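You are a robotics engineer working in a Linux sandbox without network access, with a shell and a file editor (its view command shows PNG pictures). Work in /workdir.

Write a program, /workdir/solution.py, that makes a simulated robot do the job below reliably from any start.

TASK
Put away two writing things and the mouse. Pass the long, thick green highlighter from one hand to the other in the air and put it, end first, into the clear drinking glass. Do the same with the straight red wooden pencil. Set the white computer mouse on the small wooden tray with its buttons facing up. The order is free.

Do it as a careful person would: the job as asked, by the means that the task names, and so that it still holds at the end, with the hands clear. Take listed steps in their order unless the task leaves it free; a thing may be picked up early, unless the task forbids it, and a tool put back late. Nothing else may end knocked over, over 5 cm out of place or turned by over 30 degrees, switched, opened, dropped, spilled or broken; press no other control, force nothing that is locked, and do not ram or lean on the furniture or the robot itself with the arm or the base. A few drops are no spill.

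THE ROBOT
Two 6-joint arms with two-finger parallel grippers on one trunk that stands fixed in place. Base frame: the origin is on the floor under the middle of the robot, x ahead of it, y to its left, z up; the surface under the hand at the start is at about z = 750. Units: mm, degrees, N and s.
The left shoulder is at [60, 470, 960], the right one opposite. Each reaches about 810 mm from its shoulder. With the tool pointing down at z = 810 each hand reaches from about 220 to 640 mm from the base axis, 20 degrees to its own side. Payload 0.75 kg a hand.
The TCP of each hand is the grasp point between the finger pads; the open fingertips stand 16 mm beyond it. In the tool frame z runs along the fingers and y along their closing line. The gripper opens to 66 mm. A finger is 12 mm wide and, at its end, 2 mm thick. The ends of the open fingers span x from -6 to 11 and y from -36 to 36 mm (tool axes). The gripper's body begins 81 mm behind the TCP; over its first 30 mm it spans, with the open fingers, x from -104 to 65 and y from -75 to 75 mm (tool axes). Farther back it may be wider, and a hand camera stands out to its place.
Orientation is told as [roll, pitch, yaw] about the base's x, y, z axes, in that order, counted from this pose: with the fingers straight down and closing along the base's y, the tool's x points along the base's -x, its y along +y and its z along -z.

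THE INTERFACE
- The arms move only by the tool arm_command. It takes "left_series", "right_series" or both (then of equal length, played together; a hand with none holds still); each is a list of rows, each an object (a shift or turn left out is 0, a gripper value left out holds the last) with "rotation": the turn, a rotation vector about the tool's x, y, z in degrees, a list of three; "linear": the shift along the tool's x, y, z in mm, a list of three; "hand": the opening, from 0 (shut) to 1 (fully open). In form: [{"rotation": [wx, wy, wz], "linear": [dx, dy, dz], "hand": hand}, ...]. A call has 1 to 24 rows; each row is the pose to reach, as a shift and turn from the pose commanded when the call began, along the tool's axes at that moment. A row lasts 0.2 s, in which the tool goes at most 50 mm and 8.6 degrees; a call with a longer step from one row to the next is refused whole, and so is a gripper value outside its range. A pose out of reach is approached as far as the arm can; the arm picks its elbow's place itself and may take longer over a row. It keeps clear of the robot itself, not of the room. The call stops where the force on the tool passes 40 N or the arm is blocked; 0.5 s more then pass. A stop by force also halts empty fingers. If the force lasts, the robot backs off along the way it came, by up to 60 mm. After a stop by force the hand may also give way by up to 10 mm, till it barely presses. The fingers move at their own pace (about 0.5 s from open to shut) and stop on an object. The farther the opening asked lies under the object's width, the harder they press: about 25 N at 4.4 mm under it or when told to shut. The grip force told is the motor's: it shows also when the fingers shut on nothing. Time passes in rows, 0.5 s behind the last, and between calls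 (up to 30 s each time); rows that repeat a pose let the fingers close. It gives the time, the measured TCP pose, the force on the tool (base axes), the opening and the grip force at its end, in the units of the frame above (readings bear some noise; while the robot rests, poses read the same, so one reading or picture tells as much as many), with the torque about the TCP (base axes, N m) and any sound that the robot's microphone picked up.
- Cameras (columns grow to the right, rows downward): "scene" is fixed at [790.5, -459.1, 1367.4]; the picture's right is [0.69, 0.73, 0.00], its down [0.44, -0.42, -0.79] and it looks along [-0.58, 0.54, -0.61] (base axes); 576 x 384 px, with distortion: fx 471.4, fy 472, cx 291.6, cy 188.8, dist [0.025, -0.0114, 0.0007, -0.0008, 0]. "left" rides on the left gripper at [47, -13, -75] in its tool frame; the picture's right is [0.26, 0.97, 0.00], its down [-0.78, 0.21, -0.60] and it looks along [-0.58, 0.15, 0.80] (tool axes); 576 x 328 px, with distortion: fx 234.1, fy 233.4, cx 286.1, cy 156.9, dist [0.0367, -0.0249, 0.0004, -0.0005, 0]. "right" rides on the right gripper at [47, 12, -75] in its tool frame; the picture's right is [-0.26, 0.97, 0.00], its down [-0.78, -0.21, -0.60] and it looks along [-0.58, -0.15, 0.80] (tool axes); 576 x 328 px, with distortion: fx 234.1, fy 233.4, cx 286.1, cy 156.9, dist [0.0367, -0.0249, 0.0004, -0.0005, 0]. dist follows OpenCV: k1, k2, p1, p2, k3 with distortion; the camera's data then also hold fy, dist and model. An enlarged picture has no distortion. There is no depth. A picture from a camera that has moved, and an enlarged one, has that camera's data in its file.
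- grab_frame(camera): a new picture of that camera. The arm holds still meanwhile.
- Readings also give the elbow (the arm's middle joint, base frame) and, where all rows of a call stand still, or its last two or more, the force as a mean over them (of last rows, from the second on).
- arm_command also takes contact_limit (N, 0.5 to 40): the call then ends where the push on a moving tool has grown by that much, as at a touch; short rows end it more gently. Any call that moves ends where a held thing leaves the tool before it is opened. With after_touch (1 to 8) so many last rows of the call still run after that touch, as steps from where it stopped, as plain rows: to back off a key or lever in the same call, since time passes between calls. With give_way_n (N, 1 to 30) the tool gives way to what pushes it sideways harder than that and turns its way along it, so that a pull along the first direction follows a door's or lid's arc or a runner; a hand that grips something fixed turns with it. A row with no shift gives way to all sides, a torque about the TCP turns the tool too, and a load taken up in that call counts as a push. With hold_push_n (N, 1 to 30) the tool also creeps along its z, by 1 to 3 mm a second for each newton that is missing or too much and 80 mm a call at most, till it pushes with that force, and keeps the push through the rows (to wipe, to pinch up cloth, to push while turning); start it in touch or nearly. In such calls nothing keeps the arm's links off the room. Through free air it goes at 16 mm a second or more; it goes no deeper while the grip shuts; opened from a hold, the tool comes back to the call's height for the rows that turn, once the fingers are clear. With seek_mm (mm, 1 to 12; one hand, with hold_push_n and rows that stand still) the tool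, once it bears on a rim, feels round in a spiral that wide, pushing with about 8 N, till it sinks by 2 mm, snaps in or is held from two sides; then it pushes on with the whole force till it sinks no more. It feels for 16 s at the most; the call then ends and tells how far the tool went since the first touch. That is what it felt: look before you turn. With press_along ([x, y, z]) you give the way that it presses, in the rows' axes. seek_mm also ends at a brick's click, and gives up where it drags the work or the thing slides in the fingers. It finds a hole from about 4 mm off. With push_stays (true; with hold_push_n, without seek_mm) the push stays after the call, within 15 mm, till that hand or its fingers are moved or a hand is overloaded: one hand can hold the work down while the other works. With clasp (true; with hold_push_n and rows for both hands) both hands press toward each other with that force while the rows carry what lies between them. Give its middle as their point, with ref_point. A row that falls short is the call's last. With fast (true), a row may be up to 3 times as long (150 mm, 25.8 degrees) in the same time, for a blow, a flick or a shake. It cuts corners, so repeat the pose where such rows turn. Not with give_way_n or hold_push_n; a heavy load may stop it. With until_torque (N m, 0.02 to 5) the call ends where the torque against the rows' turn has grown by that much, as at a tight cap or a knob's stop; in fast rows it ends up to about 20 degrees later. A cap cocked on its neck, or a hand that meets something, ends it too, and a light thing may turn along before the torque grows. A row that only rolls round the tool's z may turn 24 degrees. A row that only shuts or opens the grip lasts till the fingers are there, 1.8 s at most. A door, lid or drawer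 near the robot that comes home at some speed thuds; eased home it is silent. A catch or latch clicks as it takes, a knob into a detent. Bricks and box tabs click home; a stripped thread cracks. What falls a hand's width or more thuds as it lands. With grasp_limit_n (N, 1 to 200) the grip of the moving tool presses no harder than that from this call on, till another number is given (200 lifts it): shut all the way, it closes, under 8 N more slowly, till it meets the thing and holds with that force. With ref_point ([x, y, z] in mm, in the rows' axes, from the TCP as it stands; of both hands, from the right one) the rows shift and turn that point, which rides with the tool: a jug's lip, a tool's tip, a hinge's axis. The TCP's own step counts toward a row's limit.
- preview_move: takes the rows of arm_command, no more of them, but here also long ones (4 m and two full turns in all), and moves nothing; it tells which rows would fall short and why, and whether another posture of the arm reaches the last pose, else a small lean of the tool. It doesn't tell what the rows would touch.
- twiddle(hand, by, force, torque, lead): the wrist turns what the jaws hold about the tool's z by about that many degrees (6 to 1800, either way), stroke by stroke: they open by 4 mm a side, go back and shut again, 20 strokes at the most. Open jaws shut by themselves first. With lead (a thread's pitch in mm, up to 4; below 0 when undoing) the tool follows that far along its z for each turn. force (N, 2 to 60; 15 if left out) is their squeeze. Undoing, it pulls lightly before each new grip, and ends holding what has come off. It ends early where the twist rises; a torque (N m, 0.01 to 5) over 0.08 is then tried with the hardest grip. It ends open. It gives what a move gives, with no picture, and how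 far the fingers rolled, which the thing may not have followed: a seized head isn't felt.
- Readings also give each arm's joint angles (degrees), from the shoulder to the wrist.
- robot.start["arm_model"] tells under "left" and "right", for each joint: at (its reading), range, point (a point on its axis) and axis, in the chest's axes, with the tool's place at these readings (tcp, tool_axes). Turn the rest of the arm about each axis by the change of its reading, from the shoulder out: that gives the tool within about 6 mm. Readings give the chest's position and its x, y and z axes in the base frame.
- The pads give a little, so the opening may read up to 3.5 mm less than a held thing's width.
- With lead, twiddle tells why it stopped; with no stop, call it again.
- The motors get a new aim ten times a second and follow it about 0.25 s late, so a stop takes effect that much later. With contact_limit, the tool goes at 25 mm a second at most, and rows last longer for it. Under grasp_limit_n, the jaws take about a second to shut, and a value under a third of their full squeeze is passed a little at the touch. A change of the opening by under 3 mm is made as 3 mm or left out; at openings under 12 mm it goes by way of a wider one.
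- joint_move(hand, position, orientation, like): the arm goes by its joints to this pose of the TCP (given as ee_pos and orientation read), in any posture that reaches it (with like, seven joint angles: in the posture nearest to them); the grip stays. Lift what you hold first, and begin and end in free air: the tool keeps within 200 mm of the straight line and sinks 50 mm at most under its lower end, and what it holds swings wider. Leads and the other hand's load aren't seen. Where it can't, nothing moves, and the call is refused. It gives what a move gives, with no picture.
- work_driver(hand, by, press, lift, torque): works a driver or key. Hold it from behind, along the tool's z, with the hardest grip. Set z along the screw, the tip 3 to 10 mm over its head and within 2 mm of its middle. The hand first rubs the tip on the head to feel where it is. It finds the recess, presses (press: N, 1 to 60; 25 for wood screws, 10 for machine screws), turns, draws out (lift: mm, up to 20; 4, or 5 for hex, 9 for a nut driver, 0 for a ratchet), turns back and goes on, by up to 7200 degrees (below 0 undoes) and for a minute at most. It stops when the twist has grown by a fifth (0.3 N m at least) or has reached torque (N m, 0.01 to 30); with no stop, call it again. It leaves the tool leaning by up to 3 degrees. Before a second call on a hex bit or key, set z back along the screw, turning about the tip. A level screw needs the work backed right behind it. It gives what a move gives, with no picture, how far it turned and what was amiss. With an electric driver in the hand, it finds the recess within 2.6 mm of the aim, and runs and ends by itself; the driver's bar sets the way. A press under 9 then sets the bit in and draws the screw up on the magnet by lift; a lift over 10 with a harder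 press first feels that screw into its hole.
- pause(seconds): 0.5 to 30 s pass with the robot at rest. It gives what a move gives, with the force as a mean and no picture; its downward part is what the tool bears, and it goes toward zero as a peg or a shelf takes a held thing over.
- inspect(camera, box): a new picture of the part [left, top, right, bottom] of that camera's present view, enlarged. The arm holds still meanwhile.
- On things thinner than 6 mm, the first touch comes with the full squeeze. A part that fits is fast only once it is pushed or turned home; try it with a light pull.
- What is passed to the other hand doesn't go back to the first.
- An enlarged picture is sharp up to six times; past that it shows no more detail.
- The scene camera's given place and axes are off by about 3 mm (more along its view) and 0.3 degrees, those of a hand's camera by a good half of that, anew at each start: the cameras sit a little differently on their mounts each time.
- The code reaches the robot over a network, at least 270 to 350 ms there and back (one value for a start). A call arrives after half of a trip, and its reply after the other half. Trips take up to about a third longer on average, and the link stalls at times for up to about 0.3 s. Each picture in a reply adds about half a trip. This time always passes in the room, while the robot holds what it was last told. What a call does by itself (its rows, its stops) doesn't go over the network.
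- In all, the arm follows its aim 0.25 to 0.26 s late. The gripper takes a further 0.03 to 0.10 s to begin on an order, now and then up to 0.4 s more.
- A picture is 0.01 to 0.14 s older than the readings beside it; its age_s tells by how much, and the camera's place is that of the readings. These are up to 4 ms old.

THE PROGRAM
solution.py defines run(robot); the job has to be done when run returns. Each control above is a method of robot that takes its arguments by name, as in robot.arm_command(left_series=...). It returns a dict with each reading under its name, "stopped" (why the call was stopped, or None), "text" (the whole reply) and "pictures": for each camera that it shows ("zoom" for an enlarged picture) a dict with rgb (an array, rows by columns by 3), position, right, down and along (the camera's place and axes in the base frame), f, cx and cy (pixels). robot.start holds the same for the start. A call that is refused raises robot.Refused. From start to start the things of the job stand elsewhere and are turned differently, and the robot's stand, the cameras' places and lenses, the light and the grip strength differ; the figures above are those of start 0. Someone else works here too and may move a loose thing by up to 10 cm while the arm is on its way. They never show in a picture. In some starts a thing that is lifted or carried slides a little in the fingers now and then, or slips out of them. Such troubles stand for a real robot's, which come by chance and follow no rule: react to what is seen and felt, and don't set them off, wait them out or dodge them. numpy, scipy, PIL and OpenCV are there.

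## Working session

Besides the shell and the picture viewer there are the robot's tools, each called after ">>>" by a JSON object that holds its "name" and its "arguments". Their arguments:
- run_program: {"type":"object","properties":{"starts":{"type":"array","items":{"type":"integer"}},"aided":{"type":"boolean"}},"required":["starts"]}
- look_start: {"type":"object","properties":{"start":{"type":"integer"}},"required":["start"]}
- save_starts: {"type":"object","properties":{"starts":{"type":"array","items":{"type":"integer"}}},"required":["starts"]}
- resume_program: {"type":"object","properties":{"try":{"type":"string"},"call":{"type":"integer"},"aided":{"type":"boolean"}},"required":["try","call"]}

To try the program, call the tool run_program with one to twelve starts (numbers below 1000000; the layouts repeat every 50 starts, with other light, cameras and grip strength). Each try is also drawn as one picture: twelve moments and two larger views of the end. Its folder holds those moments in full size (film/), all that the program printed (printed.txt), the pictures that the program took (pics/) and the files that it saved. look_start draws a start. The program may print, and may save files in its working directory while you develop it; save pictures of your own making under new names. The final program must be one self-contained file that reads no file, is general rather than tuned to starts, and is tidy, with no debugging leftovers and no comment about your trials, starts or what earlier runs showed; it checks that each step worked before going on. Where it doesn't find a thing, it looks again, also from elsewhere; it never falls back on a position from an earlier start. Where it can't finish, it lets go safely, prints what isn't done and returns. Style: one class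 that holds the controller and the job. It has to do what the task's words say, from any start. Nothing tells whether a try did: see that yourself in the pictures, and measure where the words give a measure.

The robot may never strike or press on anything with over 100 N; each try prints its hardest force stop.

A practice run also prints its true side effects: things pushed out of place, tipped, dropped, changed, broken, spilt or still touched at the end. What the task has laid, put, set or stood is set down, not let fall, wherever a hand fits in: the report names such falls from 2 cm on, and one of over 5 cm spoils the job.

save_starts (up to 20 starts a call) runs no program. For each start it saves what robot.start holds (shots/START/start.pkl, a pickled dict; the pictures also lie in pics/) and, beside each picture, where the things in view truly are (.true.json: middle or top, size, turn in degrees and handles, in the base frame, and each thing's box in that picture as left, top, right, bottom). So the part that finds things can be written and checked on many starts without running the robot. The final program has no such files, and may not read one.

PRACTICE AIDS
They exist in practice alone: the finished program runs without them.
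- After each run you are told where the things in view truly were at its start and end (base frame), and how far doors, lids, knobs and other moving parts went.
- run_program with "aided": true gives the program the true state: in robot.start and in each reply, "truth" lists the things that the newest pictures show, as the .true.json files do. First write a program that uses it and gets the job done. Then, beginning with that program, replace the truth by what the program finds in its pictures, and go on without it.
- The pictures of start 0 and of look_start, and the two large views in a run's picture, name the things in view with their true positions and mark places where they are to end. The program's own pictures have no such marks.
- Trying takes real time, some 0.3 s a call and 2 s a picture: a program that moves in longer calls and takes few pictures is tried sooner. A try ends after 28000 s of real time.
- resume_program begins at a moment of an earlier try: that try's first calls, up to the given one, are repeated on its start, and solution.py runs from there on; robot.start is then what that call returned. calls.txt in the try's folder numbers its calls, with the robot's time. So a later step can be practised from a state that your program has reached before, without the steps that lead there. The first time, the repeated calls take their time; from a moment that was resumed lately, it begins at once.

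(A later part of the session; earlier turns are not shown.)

>>> {"name": "run_program", "arguments": {"starts": [52,53,55,68,69,70,71,72,75,78], "aided": true}}

```text
start 52: the program ran to its end; ended at 506 s after 257 calls; force stops 0; side effects: none; picture: runs/021_start52/film.png
truly, at the start (base frame, mm): highlighter middle [402.0, 285.0, 758.0], turned 62.0 degrees; drinking glass middle [498.0, -43.0, 796.0], turned 159.0 degrees; pencil middle [331.0, 182.0, 754.0], turned -4.0 degrees; computer mouse middle [455.0, 87.0, 761.0], turned 85.0 degrees; wooden tray middle [341.0, -195.0, 756.0], turned -131.0 degrees; menu mouse button middle [424.0, 103.0, 761.0], slid to -0.0 (shut 0.0, open 1.0); main mouse button middle [421.0, 77.0, 761.0], slid to -0.0 (shut 0.0, open 1.0); patch lead plug middle [531.0, 307.0, 755.0], turned -11.0 degrees; recorder stop key middle [605.0, 326.0, 806.0], slid to -0.0 (shut 0.0, open 3.0); cassette middle [565.0, 200.0, 756.0], turned -87.0 degrees; recorder forward key middle [605.0, 353.0, 806.0], slid to -0.0 (shut 0.0, open 3.0); recorder rewind key middle [605.0, 380.0, 806.0], slid to -0.0 (shut 0.0, open 3.0); recorder play key middle [605.0, 407.0, 806.0], slid to -0.0 (shut 0.0, open 3.0); recorder record key middle [605.0, 434.0, 806.0], slid to -0.0 (shut 0.0, open 3.0); patch lead middle [543.0, 429.0, 753.0]; sponge middle [590.0, -200.0, 766.0]
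truly, at the end (base frame, mm): highlighter middle [496.0, -58.0, 819.0], turned -97.0 degrees; drinking glass middle [498.0, -43.0, 796.0], turned 159.0 degrees; pencil middle [477.0, -30.0, 833.0], turned 170.0 degrees; computer mouse middle [341.0, -195.0, 768.0], turned 140.0 degrees; wooden tray middle [340.0, -195.0, 756.0], turned -131.0 degrees; main mouse button middle [330.0, -228.0, 769.0], slid to -0.0 (shut 0.0, open 1.0); scroll wheel middle [322.0, -216.0, 771.0], turned to -0.0 degrees (shut 0.0, open 360.0); menu mouse button middle [309.0, -211.0, 769.0], slid to -0.0 (shut 0.0, open 1.0); patch lead middle [543.0, 429.0, 753.0]; recorder record key middle [605.0, 434.0, 806.0], slid to -0.0 (shut 0.0, open 3.0); patch lead plug middle [547.0, 548.0, 755.0], turned -171.0 degrees; recorder play key middle [605.0, 407.0, 806.0], slid to -0.0 (shut 0.0, open 3.0); recorder rewind key middle [605.0, 380.0, 806.0], slid to -0.0 (shut 0.0, open 3.0); recorder forward key middle [605.0, 353.0, 806.0], slid to -0.0 (shut 0.0, open 3.0); patch lead plug middle [531.0, 307.0, 755.0], turned -11.0 degrees; recorder stop key middle [605.0, 326.0, 806.0], slid to -0.0 (shut 0.0, open 3.0)
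truly, parts that move: menu mouse button slides from 0 (shut) to 1 (open) mm: -0 at the start, -0 to -0 on the way, -0 at the end; main mouse button slides from 0 (shut) to 1 (open) mm: -0 at the start, -0 to -0 on the way, -0 at the end; recorder stop key slides from 0 (shut) to 3 (open) mm: -0 at the start, -0 to -0 on the way, -0 at the end; recorder forward key slides from 0 (shut) to 3 (open) mm: -0 at the start, -0 to -0 on the way, -0 at the end; recorder rewind key slides from 0 (shut) to 3 (open) mm: -0 at the start, -0 to -0 on the way, -0 at the end; recorder play key slides from 0 (shut) to 3 (open) mm: -0 at the start, -0 to -0 on the way, -0 at the end; recorder record key slides from 0 (shut) to 3 (open) mm: -0 at the start, -0 to -0 on the way, -0 at the end; scroll wheel turns from 0 (shut) to 360 (open) degrees: -0 at the start, -0 to -0 on the way, -0 at the end
All three things are put away.

start 53: the program ran to its end; ended at 479 s after 243 calls; force stops 0; side effects: none; picture: runs/021_start53/film.png
truly, at the start (base frame, mm): highlighter middle [529.0, 159.0, 758.0], turned -67.0 degrees; drinking glass middle [566.0, -43.0, 796.0], turned -140.0 degrees; pencil middle [437.0, 98.0, 754.0], turned 114.0 degrees; computer mouse middle [369.0, -75.0, 761.0], turned 12.0 degrees; wooden tray middle [424.0, -246.0, 756.0], turned -162.0 degrees; menu mouse button middle [375.0, -40.0, 761.0], slid to -0.0 (shut 0.0, open 1.0); scroll wheel middle [363.0, -48.0, 763.0], turned to -0.0 degrees (shut 0.0, open 360.0); main mouse button middle [349.0, -46.0, 761.0], slid to -0.0 (shut 0.0, open 1.0); patch lead plug middle [581.0, 207.0, 755.0], turned -11.0 degrees; cassette middle [615.0, 100.0, 756.0], turned -87.0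 degrees; recorder stop key middle [655.0, 226.0, 806.0], slid to -0.0 (shut 0.0, open 3.0); recorder forward key middle [655.0, 253.0, 806.0], slid to -0.0 (shut 0.0, open 3.0); recorder rewind key middle [655.0, 280.0, 806.0], slid to -0.0 (shut 0.0, open 3.0); recorder play key middle [655.0, 307.0, 806.0], slid to -0.0 (shut 0.0, open 3.0); patch lead middle [593.0, 329.0, 753.0]; recorder record key middle [655.0, 334.0, 806.0], slid to -0.0 (shut 0.0, open 3.0)
truly, at the end (base frame, mm): highlighter middle [569.0, -52.0, 816.0], turned -96.0 degrees; drinking glass middle [566.0, -43.0, 796.0], turned -140.0 degrees; pencil middle [556.0, -65.0, 831.0], turned 85.0 degrees; computer mouse middle [422.0, -247.0, 768.0], turned -72.0 degrees; wooden tray middle [423.0, -246.0, 756.0], turned -162.0 degrees; main mouse button middle [450.0, -223.0, 768.0], slid to -0.0 (shut 0.0, open 1.0); menu mouse button middle [458.0, -249.0, 769.0], slid to -0.0 (shut 0.0, open 1.0); sponge middle [640.0, -300.0, 766.0]; cassette middle [615.0, 100.0, 756.0], turned -87.0 degrees; rechargeable battery middle [750.0, -90.0, 757.0], turned -90.0 degrees; rechargeable battery middle [750.0, -60.0, 757.0], turned -90.0 degrees; rechargeable battery middle [750.0, -30.0, 757.0], turned -90.0 degrees; rechargeable battery middle [750.0, 0.0, 757.0], turned -90.0 degrees; microphone plug middle [726.0, 125.0, 756.0], turned -90.0 degrees; patch lead plug middle [581.0, 207.0, 755.0], turned -11.0 degrees; recorder stop key middle [655.0, 226.0, 806.0], slid to -0.0 (shut 0.0, open 3.0)
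truly, parts that move: menu mouse button slides from 0 (shut) to 1 (open) mm: -0 at the start, -0 to -0 on the way, -0 at the end; scroll wheel turns from 0 (shut) to 360 (open) degrees: -0 at the start, -0 to -0 on the way, -0 at the end; main mouse button slides from 0 (shut) to 1 (open) mm: -0 at the start, -0 to -0 on the way, -0 at the end; recorder stop key slides from 0 (shut) to 3 (open) mm: -0 at the start, -0 to -0 on the way, -0 at the end; recorder forward key slides from 0 (shut) to 3 (open) mm: -0 at the start, -0 to -0 on the way, -0 at the end; recorder rewind key slides from 0 (shut) to 3 (open) mm: -0 at the start, -0 to -0 on the way, -0 at the end; recorder play key slides from 0 (shut) to 3 (open) mm: -0 at the start, -0 to -0 on the way, -0 at the end; recorder record key slides from 0 (shut) to 3 (open) mm: -0 at the start, -0 to -0 on the way, -0 at the end
the pencil is not where it was expected
All three things are put away.

start 55: the program ran to its end; ended at 503 s after 253 calls; force stops 0; side effects: none; picture: runs/021_start55/film.png
truly, at the start (base frame, mm): highlighter middle [448.0, 79.0, 758.0], turned -137.0 degrees; drinking glass middle [506.0, -60.0, 796.0], turned -67.0 degrees; pencil middle [311.0, 240.0, 754.0], turned 116.0 degrees; computer mouse middle [350.0, -16.0, 761.0], turned 3.0 degrees; wooden tray middle [438.0, -267.0, 756.0], turned 4.0 degrees; scroll wheel middle [349.0, 12.0, 763.0], turned to -0.0 degrees (shut 0.0, open 360.0); main mouse button middle [335.0, 16.0, 761.0], slid to -0.0 (shut 0.0, open 1.0); menu mouse button middle [362.0, 17.0, 761.0], slid to -0.0 (shut 0.0, open 1.0); patch lead plug middle [531.0, 257.0, 755.0], turned -11.0 degrees; cassette middle [565.0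, 150.0, 756.0], turned -87.0 degrees; sponge middle [590.0, -250.0, 766.0]; recorder stop key middle [605.0, 276.0, 806.0], slid to -0.0 (shut 0.0, open 3.0); recorder forward key middle [605.0, 303.0, 806.0], slid to -0.0 (shut 0.0, open 3.0); recorder rewind key middle [605.0, 330.0, 806.0], slid to -0.0 (shut 0.0, open 3.0); recorder play key middle [605.0, 357.0, 806.0], slid to -0.0 (shut 0.0, open 3.0); patch lead middle [543.0, 379.0, 753.0]
truly, at the end (base frame, mm): highlighter middle [506.0, -76.0, 819.0], turned -96.0 degrees; drinking glass middle [506.0, -60.0, 796.0], turned -67.0 degrees; pencil middle [493.0, -83.0, 833.0], turned 92.0 degrees; computer mouse middle [439.0, -264.0, 767.0], turned -85.0 degrees; wooden tray middle [439.0, -265.0, 756.0], turned 4.0 degrees; menu mouse button middle [473.0, -275.0, 770.0], slid to -0.0 (shut 0.0, open 1.0); main mouse button middle [471.0, -248.0, 770.0], slid to -0.0 (shut 0.0, open 1.0)
truly, parts that move: scroll wheel turns from 0 (shut) to 360 (open) degrees: -0 at the start, -0 to -0 on the way, -0 at the end; main mouse button slides from 0 (shut) to 1 (open) mm: -0 at the start, -0 to -0 on the way, -0 at the end; menu mouse button slides from 0 (shut) to 1 (open) mm: -0 at the start, -0 to -0 on the way, -0 at the end; recorder stop key slides from 0 (shut) to 3 (open) mm: -0 at the start, -0 to -0 on the way, -0 at the end; recorder forward key slides from 0 (shut) to 3 (open) mm: -0 at the start, -0 to -0 on the way, -0 at the end; recorder rewind key slides from 0 (shut) to 3 (open) mm: -0 at the start, -0 to -0 on the way, -0 at the end; recorder play key slides from 0 (shut) to 3 (open) mm: -0 at the start, -0 to -0 on the way, -0 at the end; recorder record key slides from 0 (shut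) to 3 (open) mm: -0 at the start, -0 to -0 on the way, -0 at the end
the mouse has left the right hand
All three things are put away.

start 68: the program ran to its end; ended at 478 s after 236 calls; force stops 0; side effects: none; picture: runs/021_start68/film.png
truly, at the start (base frame, mm): highlighter middle [471.0, 235.0, 758.0], turned 74.0 degrees; drinking glass middle [413.0, -153.0, 796.0], turned -5.0 degrees; pencil middle [309.0, 104.0, 754.0], turned -141.0 degrees; computer mouse middle [314.0, -151.0, 761.0], turned 167.0 degrees; wooden tray middle [360.0, -276.0, 756.0], turned -11.0 degrees; menu mouse button middle [294.0, -180.0, 761.0], slid to -0.0 (shut 0.0, open 1.0); main mouse button middle [320.0, -186.0, 761.0], slid to -0.0 (shut 0.0, open 1.0); cassette middle [565.0, 150.0, 756.0], turned -87.0 degrees; patch lead plug middle [531.0, 257.0, 755.0], turned -11.0 degrees; recorder stop key middle [605.0, 276.0, 806.0], slid to -0.0 (shut 0.0, open 3.0); recorder forward key middle [605.0, 303.0, 806.0], slid to -0.0 (shut 0.0, open 3.0); recorder rewind key middle [605.0, 330.0, 806.0], slid to -0.0 (shut 0.0, open 3.0); recorder play key middle [605.0, 357.0, 806.0], slid to -0.0 (shut 0.0, open 3.0); patch lead middle [543.0, 379.0, 753.0]; microphone plug middle [676.0, 175.0, 756.0], turned -90.0 degrees; sponge middle [590.0, -250.0, 766.0]
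truly, at the end (base frame, mm): highlighter middle [422.0, -165.0, 819.0], turned -57.0 degrees; drinking glass middle [413.0, -153.0, 796.0], turned -5.0 degrees; pencil middle [389.0, -142.0, 833.0], turned 127.0 degrees; computer mouse middle [365.0, -273.0, 769.0], turned -100.0 degrees; wooden tray middle [361.0, -273.0, 756.0], turned -10.0 degrees; menu mouse button middle [395.0, -292.0, 772.0], slid to -0.0 (shut 0.0, open 1.0); scroll wheel middle [393.0, -278.0, 774.0], turned to -0.0 degrees (shut 0.0, open 360.0); main mouse button middle [400.0, -266.0, 772.0], slid to -0.0 (shut 0.0, open 1.0); patch lead middle [543.0, 379.0, 753.0]; recorder record key middle [605.0, 384.0, 806.0], slid to -0.0 (shut 0.0, open 3.0); recorder play key middle [605.0, 357.0, 806.0], slid to -0.0 (shut 0.0, open 3.0); recorder rewind key middle [605.0, 330.0, 806.0], slid to -0.0 (shut 0.0, open 3.0); recorder forward key middle [605.0, 303.0, 806.0], slid to -0.0 (shut 0.0, open 3.0)
truly, parts that move: menu mouse button slides from 0 (shut) to 1 (open) mm: -0 at the start, -0 to -0 on the way, -0 at the end; main mouse button slides from 0 (shut) to 1 (open) mm: -0 at the start, -0 to -0 on the way, -0 at the end; recorder stop key slides from 0 (shut) to 3 (open) mm: -0 at the start, -0 to -0 on the way, -0 at the end; recorder forward key slides from 0 (shut) to 3 (open) mm: -0 at the start, -0 to -0 on the way, -0 at the end; recorder rewind key slides from 0 (shut) to 3 (open) mm: -0 at the start, -0 to -0 on the way, -0 at the end; recorder play key slides from 0 (shut) to 3 (open) mm: -0 at the start, -0 to -0 on the way, -0 at the end; recorder record key slides from 0 (shut) to 3 (open) mm: -0 at the start, -0 to -0 on the way, -0 at the end; scroll wheel turns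 from 0 (shut) to 360 (open) degrees: -0 at the start, -0 to -0 on the way, -0 at the end
the highlighter is not where it was expected
All three things are put away.

start 69: the program ran to its end; ended at 419 s after 220 calls; force stops 0; side effects: none; picture: runs/021_start69/film.png
truly, at the start (base frame, mm): highlighter middle [466.0, 146.0, 758.0], turned -50.0 degrees; drinking glass middle [531.0, -215.0, 796.0], turned -107.0 degrees; pencil middle [382.0, 214.0, 754.0], turned -96.0 degrees; computer mouse middle [397.0, -5.0, 761.0], turned -143.0 degrees; wooden tray middle [381.0, -269.0, 756.0], turned 148.0 degrees; menu mouse button middle [406.0, -39.0, 761.0], slid to -0.0 (shut 0.0, open 1.0); main mouse button middle [427.0, -23.0, 761.0], slid to -0.0 (shut 0.0, open 1.0)
truly, at the end (base frame, mm): highlighter middle [540.0, -214.0, 816.0], turned -8.0 degrees; drinking glass middle [531.0, -215.0, 796.0], turned -107.0 degrees; pencil middle [507.0, -209.0, 833.0], turned 143.0 degrees; computer mouse middle [379.0, -268.0, 768.0], turned -122.0 degrees; wooden tray middle [379.0, -269.0, 756.0], turned 148.0 degrees; menu mouse button middle [400.0, -297.0, 770.0], slid to -0.0 (shut 0.0, open 1.0); scroll wheel middle [403.0, -283.0, 771.0], turned to -0.0 degrees (shut 0.0, open 360.0); main mouse button middle [414.0, -274.0, 768.0], slid to -0.0 (shut 0.0, open 1.0)
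truly, parts that move: menu mouse button slides from 0 (shut) to 1 (open) mm: -0 at the start, -0 to -0 on the way, -0 at the end; main mouse button slides from 0 (shut) to 1 (open) mm: -0 at the start, -0 to -0 on the way, -0 at the end; recorder stop key slides from 0 (shut) to 3 (open) mm: -0 at the start, -0 to -0 on the way, -0 at the end; recorder forward key slides from 0 (shut) to 3 (open) mm: -0 at the start, -0 to -0 on the way, -0 at the end; recorder rewind key slides from 0 (shut) to 3 (open) mm: -0 at the start, -0 to -0 on the way, -0 at the end; recorder play key slides from 0 (shut) to 3 (open) mm: -0 at the start, -0 to -0 on the way, -0 at the end; recorder record key slides from 0 (shut) to 3 (open) mm: -0 at the start, -0 to -0 on the way, -0 at the end; recorder lid turns from 0 (shut) to 95 (open) degrees: -0 at the start, -0 to -0 on the way, -0 at the end
the highlighter is not where it was expected
All three things are put away.

start 70: the program ran to its end; ended at 458 s after 235 calls; force stops 0; side effects: none; picture: runs/021_start70/film.png
truly, at the start (base frame, mm): highlighter middle [447.0, 237.0, 758.0], turned -27.0 degrees; drinking glass middle [471.0, -56.0, 796.0], turned 110.0 degrees; pencil middle [277.0, 283.0, 754.0], turned 104.0 degrees; computer mouse middle [361.0, -5.0, 761.0], turned 0.0 degrees; wooden tray middle [394.0, -281.0, 756.0], turned -160.0 degrees; main mouse button middle [347.0, 28.0, 761.0], slid to -0.0 (shut 0.0, open 1.0); menu mouse button middle [374.0, 28.0, 761.0], slid to -0.0 (shut 0.0, open 1.0); patch lead plug middle [531.0, 257.0, 755.0], turned -11.0 degrees; recorder stop key middle [605.0, 276.0, 806.0], slid to -0.0 (shut 0.0, open 3.0); cassette middle [565.0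, 150.0, 756.0], turned -87.0 degrees; recorder forward key middle [605.0, 303.0, 806.0], slid to -0.0 (shut 0.0, open 3.0); recorder rewind key middle [605.0, 330.0, 806.0], slid to -0.0 (shut 0.0, open 3.0)
truly, at the end (base frame, mm): highlighter middle [479.0, -69.0, 820.0], turned -60.0 degrees; drinking glass middle [471.0, -56.0, 796.0], turned 110.0 degrees; pencil middle [454.0, -38.0, 832.0], turned -23.0 degrees; computer mouse middle [396.0, -281.0, 768.0], turned -71.0 degrees; wooden tray middle [396.0, -281.0, 756.0], turned -160.0 degrees; menu mouse button middle [431.0, -283.0, 770.0], slid to -0.0 (shut 0.0, open 1.0); scroll wheel middle [423.0, -272.0, 771.0], turned to -0.0 degrees (shut 0.0, open 360.0); main mouse button middle [423.0, -258.0, 768.0], slid to -0.0 (shut 0.0, open 1.0); patch lead middle [543.0, 379.0, 753.0]; patch lead plug middle [531.0, 257.0, 755.0], turned -11.0 degrees
truly, parts that move: main mouse button slides from 0 (shut) to 1 (open) mm: -0 at the start, -0 to -0 on the way, -0 at the end; menu mouse button slides from 0 (shut) to 1 (open) mm: -0 at the start, -0 to -0 on the way, -0 at the end; recorder stop key slides from 0 (shut) to 3 (open) mm: -0 at the start, -0 to -0 on the way, -0 at the end; recorder forward key slides from 0 (shut) to 3 (open) mm: -0 at the start, -0 to -0 on the way, -0 at the end; recorder rewind key slides from 0 (shut) to 3 (open) mm: -0 at the start, -0 to -0 on the way, -0 at the end; recorder record key slides from 0 (shut) to 3 (open) mm: -0 at the start, -0 to -0 on the way, -0 at the end; recorder play key slides from 0 (shut) to 3 (open) mm: -0 at the start, -0 to -0 on the way, -0 at the end; scroll wheel turns from 0 (shut) to 360 (open) degrees: -0 at the start, -0 to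 -0 on the way, -0 at the end
the pencil is not where it was expected
All three things are put away.

start 71: the program ran to its end; ended at 485 s after 240 calls; force stops 0; side effects: none; picture: runs/021_start71/film.png
truly, at the start (base frame, mm): highlighter middle [375.0, 181.0, 758.0], turned 96.0 degrees; drinking glass middle [486.0, 5.0, 796.0], turned -12.0 degrees; pencil middle [316.0, 203.0, 754.0], turned -101.0 degrees; computer mouse middle [291.0, -14.0, 761.0], turned 13.0 degrees; wooden tray middle [460.0, -198.0, 756.0], turned -42.0 degrees; scroll wheel middle [285.0, 13.0, 763.0], turned to -0.0 degrees (shut 0.0, open 360.0); main mouse button middle [271.0, 15.0, 761.0], slid to -0.0 (shut 0.0, open 1.0); menu mouse button middle [297.0, 21.0, 761.0], slid to -0.0 (shut 0.0, open 1.0); patch lead plug middle [531.0, 257.0, 755.0], turned -11.0 degrees; recorder stop key middle [605.0, 276.0, 806.0], slid to -0.0 (shut 0.0, open 3.0); cassette middle [565.0, 150.0, 756.0], turned -87.0 degrees; recorder forward key middle [605.0, 303.0, 806.0], slid to -0.0 (shut 0.0, open 3.0)
truly, at the end (base frame, mm): highlighter middle [471.0, 6.0, 819.0], turned 1.0 degrees; drinking glass middle [486.0, 5.0, 796.0], turned -12.0 degrees; pencil middle [464.0, -5.0, 831.0], turned 2.0 degrees; computer mouse middle [459.0, -199.0, 768.0], turned 48.0 degrees; wooden tray middle [459.0, -199.0, 756.0], turned -42.0 degrees; patch lead plug middle [547.0, 498.0, 755.0], turned -171.0 degrees; patch lead middle [543.0, 379.0, 753.0]; recorder record key middle [605.0, 384.0, 806.0], slid to -0.0 (shut 0.0, open 3.0); recorder play key middle [605.0, 357.0, 806.0], slid to -0.0 (shut 0.0, open 3.0); recorder rewind key middle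 [605.0, 330.0, 806.0], slid to -0.0 (shut 0.0, open 3.0); main mouse button middle [426.0, -187.0, 769.0], slid to -0.0 (shut 0.0, open 1.0); recorder forward key middle [605.0, 303.0, 806.0], slid to -0.0 (shut 0.0, open 3.0)
truly, parts that move: scroll wheel turns from 0 (shut) to 360 (open) degrees: -0 at the start, -0 to -0 on the way, -0 at the end; main mouse button slides from 0 (shut) to 1 (open) mm: -0 at the start, -0 to -0 on the way, -0 at the end; menu mouse button slides from 0 (shut) to 1 (open) mm: -0 at the start, -0 to -0 on the way, -0 at the end; recorder stop key slides from 0 (shut) to 3 (open) mm: -0 at the start, -0 to -0 on the way, -0 at the end; recorder forward key slides from 0 (shut) to 3 (open) mm: -0 at the start, -0 to -0 on the way, -0 at the end; recorder record key slides from 0 (shut) to 3 (open) mm: -0 at the start, -0 to -0 on the way, -0 at the end; recorder play key slides from 0 (shut) to 3 (open) mm: -0 at the start, -0 to -0 on the way, -0 at the end; recorder rewind key slides from 0 (shut) to 3 (open) mm: -0 at the start, -0 to -0 on the way, -0 at the end
All three things are put away.

start 72: the program ran to its end; ended at 432 s after 233 calls; force stops 0; side effects: none; picture: runs/021_start72/film.png
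truly, at the start (base frame, mm): highlighter middle [490.0, 137.0, 758.0], turned -121.0 degrees; drinking glass middle [561.0, -29.0, 796.0], turned 148.0 degrees; pencil middle [418.0, 308.0, 754.0], turned 44.0 degrees; computer mouse middle [393.0, 8.0, 761.0], turned 134.0 degrees; wooden tray middle [403.0, -227.0, 756.0], turned 79.0 degrees; main mouse button middle [379.0, -24.0, 761.0], slid to -0.0 (shut 0.0, open 1.0); scroll wheel middle [373.0, -11.0, 763.0], turned to -0.0 degrees (shut 0.0, open 360.0); menu mouse button middle [360.0, -5.0, 761.0], slid to -0.0 (shut 0.0, open 1.0); sponge middle [640.0, -250.0, 766.0]
truly, at the end (base frame, mm): highlighter middle [562.0, -37.0, 816.0], turned -93.0 degrees; drinking glass middle [561.0, -29.0, 796.0], turned 148.0 degrees; pencil middle [549.0, -53.0, 833.0], turned -89.0 degrees; computer mouse middle [403.0, -228.0, 769.0], turned 169.0 degrees; wooden tray middle [402.0, -228.0, 756.0], turned 79.0 degrees; scroll wheel middle [397.0, -255.0, 771.0], turned to -0.0 degrees (shut 0.0, open 360.0); main mouse button middle [410.0, -263.0, 769.0], slid to -0.0 (shut 0.0, open 1.0); menu mouse button middle [383.0, -257.0, 769.0], slid to -0.0 (shut 0.0, open 1.0); sponge middle [640.0, -250.0, 766.0]; rechargeable battery middle [750.0, -40.0, 757.0], turned -90.0 degrees; rechargeable battery middle [750.0, -10.0, 757.0], turned -90.0 degrees; cassette middle [615.0, 150.0, 756.0], turned -87.0 degrees; rechargeable battery middle [750.0, 20.0, 757.0], turned -90.0 degrees; rechargeable battery middle [750.0, 50.0, 757.0], turned -90.0 degrees; microphone plug middle [726.0, 175.0, 756.0], turned -90.0 degrees; battery charger middle [865.0, -100.0, 765.0], turned -90.0 degrees
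truly, parts that move: main mouse button slides from 0 (shut) to 1 (open) mm: -0 at the start, -0 to -0 on the way, -0 at the end; scroll wheel turns from 0 (shut) to 360 (open) degrees: -0 at the start, -0 to -0 on the way, -0 at the end; menu mouse button slides from 0 (shut) to 1 (open) mm: -0 at the start, -0 to -0 on the way, -0 at the end; recorder stop key slides from 0 (shut) to 3 (open) mm: -0 at the start, -0 to -0 on the way, -0 at the end; recorder forward key slides from 0 (shut) to 3 (open) mm: -0 at the start, -0 to -0 on the way, -0 at the end; recorder rewind key slides from 0 (shut) to 3 (open) mm: -0 at the start, -0 to -0 on the way, -0 at the end; recorder play key slides from 0 (shut) to 3 (open) mm: -0 at the start, -0 to -0 on the way, -0 at the end; recorder record key slides from 0 (shut) to 3 (open) mm: -0 at the start, -0 to -0 on the way, -0 at the end
All three things are put away.

start 75: the program ran to its end; ended at 461 s after 230 calls; force stops 0; side effects: none; picture: runs/021_start75/film.png
truly, at the start (base frame, mm): highlighter middle [444.0, 106.0, 758.0], turned -165.0 degrees; drinking glass middle [486.0, -135.0, 796.0], turned -51.0 degrees; pencil middle [344.0, 218.0, 754.0], turned -150.0 degrees; computer mouse middle [409.0, 0.0, 761.0], turned 45.0 degrees; wooden tray middle [335.0, -312.0, 756.0], turned 139.0 degrees; main mouse button middle [376.0, 14.0, 761.0], slid to -0.0 (shut 0.0, open 1.0); menu mouse button middle [395.0, 32.0, 761.0], slid to -0.0 (shut 0.0, open 1.0); patch lead plug middle [531.0, 207.0, 755.0], turned -11.0 degrees; cassette middle [565.0, 100.0, 756.0], turned -87.0 degrees; recorder stop key middle [605.0, 226.0, 806.0], slid to -0.0 (shut 0.0, open 3.0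)
truly, at the end (base frame, mm): highlighter middle [483.0, -122.0, 818.0], turned 89.0 degrees; drinking glass middle [486.0, -135.0, 796.0], turned -51.0 degrees; pencil middle [469.0, -153.0, 832.0], turned -151.0 degrees; computer mouse middle [339.0, -309.0, 767.0], turned -130.0 degrees; wooden tray middle [338.0, -309.0, 756.0], turned 139.0 degrees; main mouse button middle [373.0, -320.0, 770.0], slid to -0.0 (shut 0.0, open 1.0); menu mouse button middle [356.0, -340.0, 770.0], slid to -0.0 (shut 0.0, open 1.0); sponge middle [590.0, -300.0, 766.0]; rechargeable battery middle [700.0, -90.0, 757.0], turned -90.0 degrees; rechargeable battery middle [700.0, -60.0, 757.0], turned -90.0 degrees; rechargeable battery middle [700.0, -30.0, 757.0], turned -90.0 degrees; cassette middle [565.0, 100.0, 756.0], turned -87.0 degrees; rechargeable battery middle [700.0, 0.0, 757.0], turned -90.0 degrees; patch lead middle [543.0, 329.0, 753.0]
truly, parts that move: main mouse button slides from 0 (shut) to 1 (open) mm: -0 at the start, -0 to -0 on the way, -0 at the end; menu mouse button slides from 0 (shut) to 1 (open) mm: -0 at the start, -0 to -0 on the way, -0 at the end; recorder stop key slides from 0 (shut) to 3 (open) mm: -0 at the start, -0 to -0 on the way, -0 at the end; recorder record key slides from 0 (shut) to 3 (open) mm: -0 at the start, -0 to -0 on the way, -0 at the end; recorder play key slides from 0 (shut) to 3 (open) mm: -0 at the start, -0 to -0 on the way, -0 at the end; recorder forward key slides from 0 (shut) to 3 (open) mm: -0 at the start, -0 to -0 on the way, -0 at the end; recorder rewind key slides from 0 (shut) to 3 (open) mm: -0 at the start, -0 to -0 on the way, -0 at the end; recorder lid turns from 0 (shut) to 95 (open) degrees: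 -0 at the start, -0 to -0 on the way, -0 at the end
All three things are put away.

start 78: the program ran to its end; ended at 397 s after 202 calls; force stops 0; side effects: none; picture: runs/021_start78/film.png
truly, at the start (base frame, mm): highlighter middle [435.0, 89.0, 758.0], turned -124.0 degrees; drinking glass middle [486.0, -246.0, 796.0], turned 92.0 degrees; pencil middle [300.0, 252.0, 754.0], turned -52.0 degrees; computer mouse middle [351.0, -67.0, 761.0], turned -28.0 degrees; wooden tray middle [308.0, -215.0, 756.0], turned 29.0 degrees; main mouse button middle [354.0, -32.0, 761.0], slid to -0.0 (shut 0.0, open 1.0); menu mouse button middle [378.0, -44.0, 761.0], slid to -0.0 (shut 0.0, open 1.0); cassette middle [565.0, 150.0, 756.0], turned -87.0 degrees; patch lead plug middle [531.0, 257.0, 755.0], turned -11.0 degrees
truly, at the end (base frame, mm): highlighter middle [487.0, -234.0, 818.0], turned 97.0 degrees; drinking glass middle [486.0, -246.0, 796.0], turned 92.0 degrees; pencil middle [493.0, -270.0, 832.0], turned -52.0 degrees; computer mouse middle [308.0, -215.0, 768.0], turned -60.0 degrees; wooden tray middle [308.0, -215.0, 756.0], turned 29.0 degrees; menu mouse button middle [344.0, -211.0, 770.0], slid to -0.0 (shut 0.0, open 1.0); scroll wheel middle [333.0, -201.0, 772.0], turned to -0.0 degrees (shut 0.0, open 360.0); main mouse button middle [330.0, -187.0, 769.0], slid to -0.0 (shut 0.0, open 1.0)
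truly, parts that move: main mouse button slides from 0 (shut) to 1 (open) mm: -0 at the start, -0 to -0 on the way, -0 at the end; menu mouse button slides from 0 (shut) to 1 (open) mm: -0 at the start, -0 to -0 on the way, -0 at the end; recorder record key slides from 0 (shut) to 3 (open) mm: -0 at the start, -0 to -0 on the way, -0 at the end; recorder play key slides from 0 (shut) to 3 (open) mm: -0 at the start, -0 to -0 on the way, -0 at the end; recorder rewind key slides from 0 (shut) to 3 (open) mm: -0 at the start, -0 to -0 on the way, -0 at the end; recorder forward key slides from 0 (shut) to 3 (open) mm: -0 at the start, -0 to -0 on the way, -0 at the end; recorder stop key slides from 0 (shut) to 3 (open) mm: -0 at the start, -0 to -0 on the way, -0 at the end; recorder lid turns from 0 (shut) to 95 (open) degrees: -0 at the start, -0 to -0 on the way, -0 at the end
All three things are put away.
```

```bash
cd /workdir && python3 dev/s.py 21 2>&1 | tail -80 && wc -l src/*.py && cat build.sh
```

```text
== 021_start52
[69 145s] DONE set_aside ['mouse'] cpu 0
== 021_start53
[110 218s] slid high [-3.2  0.2 -1.2] 0 deg
[158 315s]   !! verify [] the pencil is not where it was expected
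[165 324s]   adopt pencil scene True  [374. 120. 754.] sup 1.00 (array([377.6, 114.2, 754. ]), [-0.39, 0.92, -0.0])
[186 364s] slid penc [ 3.7 -0.1 -0.5] -2 deg
[239 466s]   adopt pencil scene False HOME [582.8 -43.2 835.2] sup 0.00
[240 466s]   adopt pencil scene False HOME [582.8 -43.2 835.2] sup 0.00
== 021_start55
[63 126s] STOP stopped in row 8 (right hand): the held thing left the tool; the commanded pose is now the measured one
[63 126s]   !! send ['right'] the mouse has left the right hand
[65 131s] slide right [352.9 -12.9 860.7] miss [ 2.   2.9 14.8] [ 0.7 -1.2 -0.1] q [ 57  42  61   0  76 -34] w 12.1 F [-0.7, -0.4, -9.3] cpu 0.0
[231 457s] slid penc [-3.2  0.1  3. ] 2 deg
[232 457s] slid penc [ 3.7  0.7 -2.7] -2 deg
== 021_start68
[78 154s] slide right [ 371.2 -278.4  773.2] miss [4.6 1.7 1.4] [-0.5 -0.8 -0.6] q [23 40 95 17 74 25] w 56.7 F [-8.8, -4.4, 6.2] cpu 0.0
[90 178s]   !! verify [] the highlighter is not where it was expected
[97 188s]   adopt highlighter scene True  [402.  254.  758.5] sup 0.99 (array([401.5, 250.5, 758.5]), [0.25, 0.97, 0.0])
== 021_start69
[85 158s]   !! verify [] the highlighter is not where it was expected
[91 166s]   adopt highlighter scene True  [494.  186.  758.5] sup 1.00 (array([493.6, 187.8, 758.5]), [0.61, -0.79, -0.0])
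[209 392s] slide right [ 489.8 -220.6  909.1] miss [ 5.3 -1.4  1.3] [ 0.9  0.6 -0.4] q [  19   30   81   31   69 -113] w 5.8 F [-4.7, -1.1, 3.4] cpu 0.0
[212 396s]   adopt pencil left False HOME [ 554.1 -218.3  835.3] sup 0.00
== 021_start70
[136 261s] slid high [3.3 0.2 1. ] -3 deg
[160 307s]   !! verify [] the pencil is not where it was expected
[167 316s]   adopt pencil scene True  [328. 222. 754.] sup 1.00 (array([330. , 216.9, 754. ]), [-0.24, 0.97, -0.0])
[189 361s] slid penc [0.3 0.1 3.2] -4 deg
== 021_start71
[94 184s] slide left [376.2 203.3 763.5] miss [ 2.5 -0.9  4.7] [-0.4 -0.2 -0. ] q [ 40  32 105  -1  44 -45] w 31.6 F [-12.5, 11.6, 15.5] cpu 0.0
[232 462s]   adopt pencil left False HOME [513.8   3.9 835.2] sup 0.00
== 021_start72
[141 260s] slide right [560.  -63.4 865.1] miss [3.1 0.9 4.1] [ 0.3 -0.3 -0.3] q [  25   55   60   76   56 -106] w 15.6 F [-18.6, -10.7, 7.5] cpu 0.0
[229 418s]   adopt pencil scene False HOME [584.9 -34.7 835.2] sup 0.00
[230 418s]   adopt pencil scene False HOME [584.9 -34.7 835.2] sup 0.00
== 021_start75
[76 151s] slide right [ 337.9 -308.6  775.2] miss [4.2 1.5 2.6] [-0.7 -0.3  0.3] q [ 31  19 127  -5  34  76] w 56.9 F [-7.9, -5.0, 5.7] cpu 0.0
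[207 412s] slid penc [-2.1 -0.8  4.6] 0 deg
[225 450s]   adopt highlighter scene False HOME [ 499.6 -132.7  818.8] sup 0.00
[226 450s]   adopt highlighter scene False HOME [ 499.6 -132.8  818.8] sup 0.00
== 021_start78
[122 240s] slid high [-4.1  0.2 -0.2] -1 deg
[148 286s] slide left [286.9 269.5 763.4] miss [ 4.2 -3.1  2.3] [-0.1 -0.8  0. ] q [ 43  19 130  -3  29 -10] w 22.6 F [-11.4, 9.2, 13.7] cpu 0.0
  101 src/a_geometry.py
  131 src/b_shapes.py
  148 src/c_pictures.py
  273 src/d_body.py
  269 src/e_moving.py
  173 src/f_seeing.py
  380 src/g_job.py
 1475 total
#!/bin/bash
cd /workdir; cat src/[a-g]_*.py > solution.py; [ "$1" = final ] || cat dev/tail.py >> solution.py; python3 -m py_compile solution.py
```

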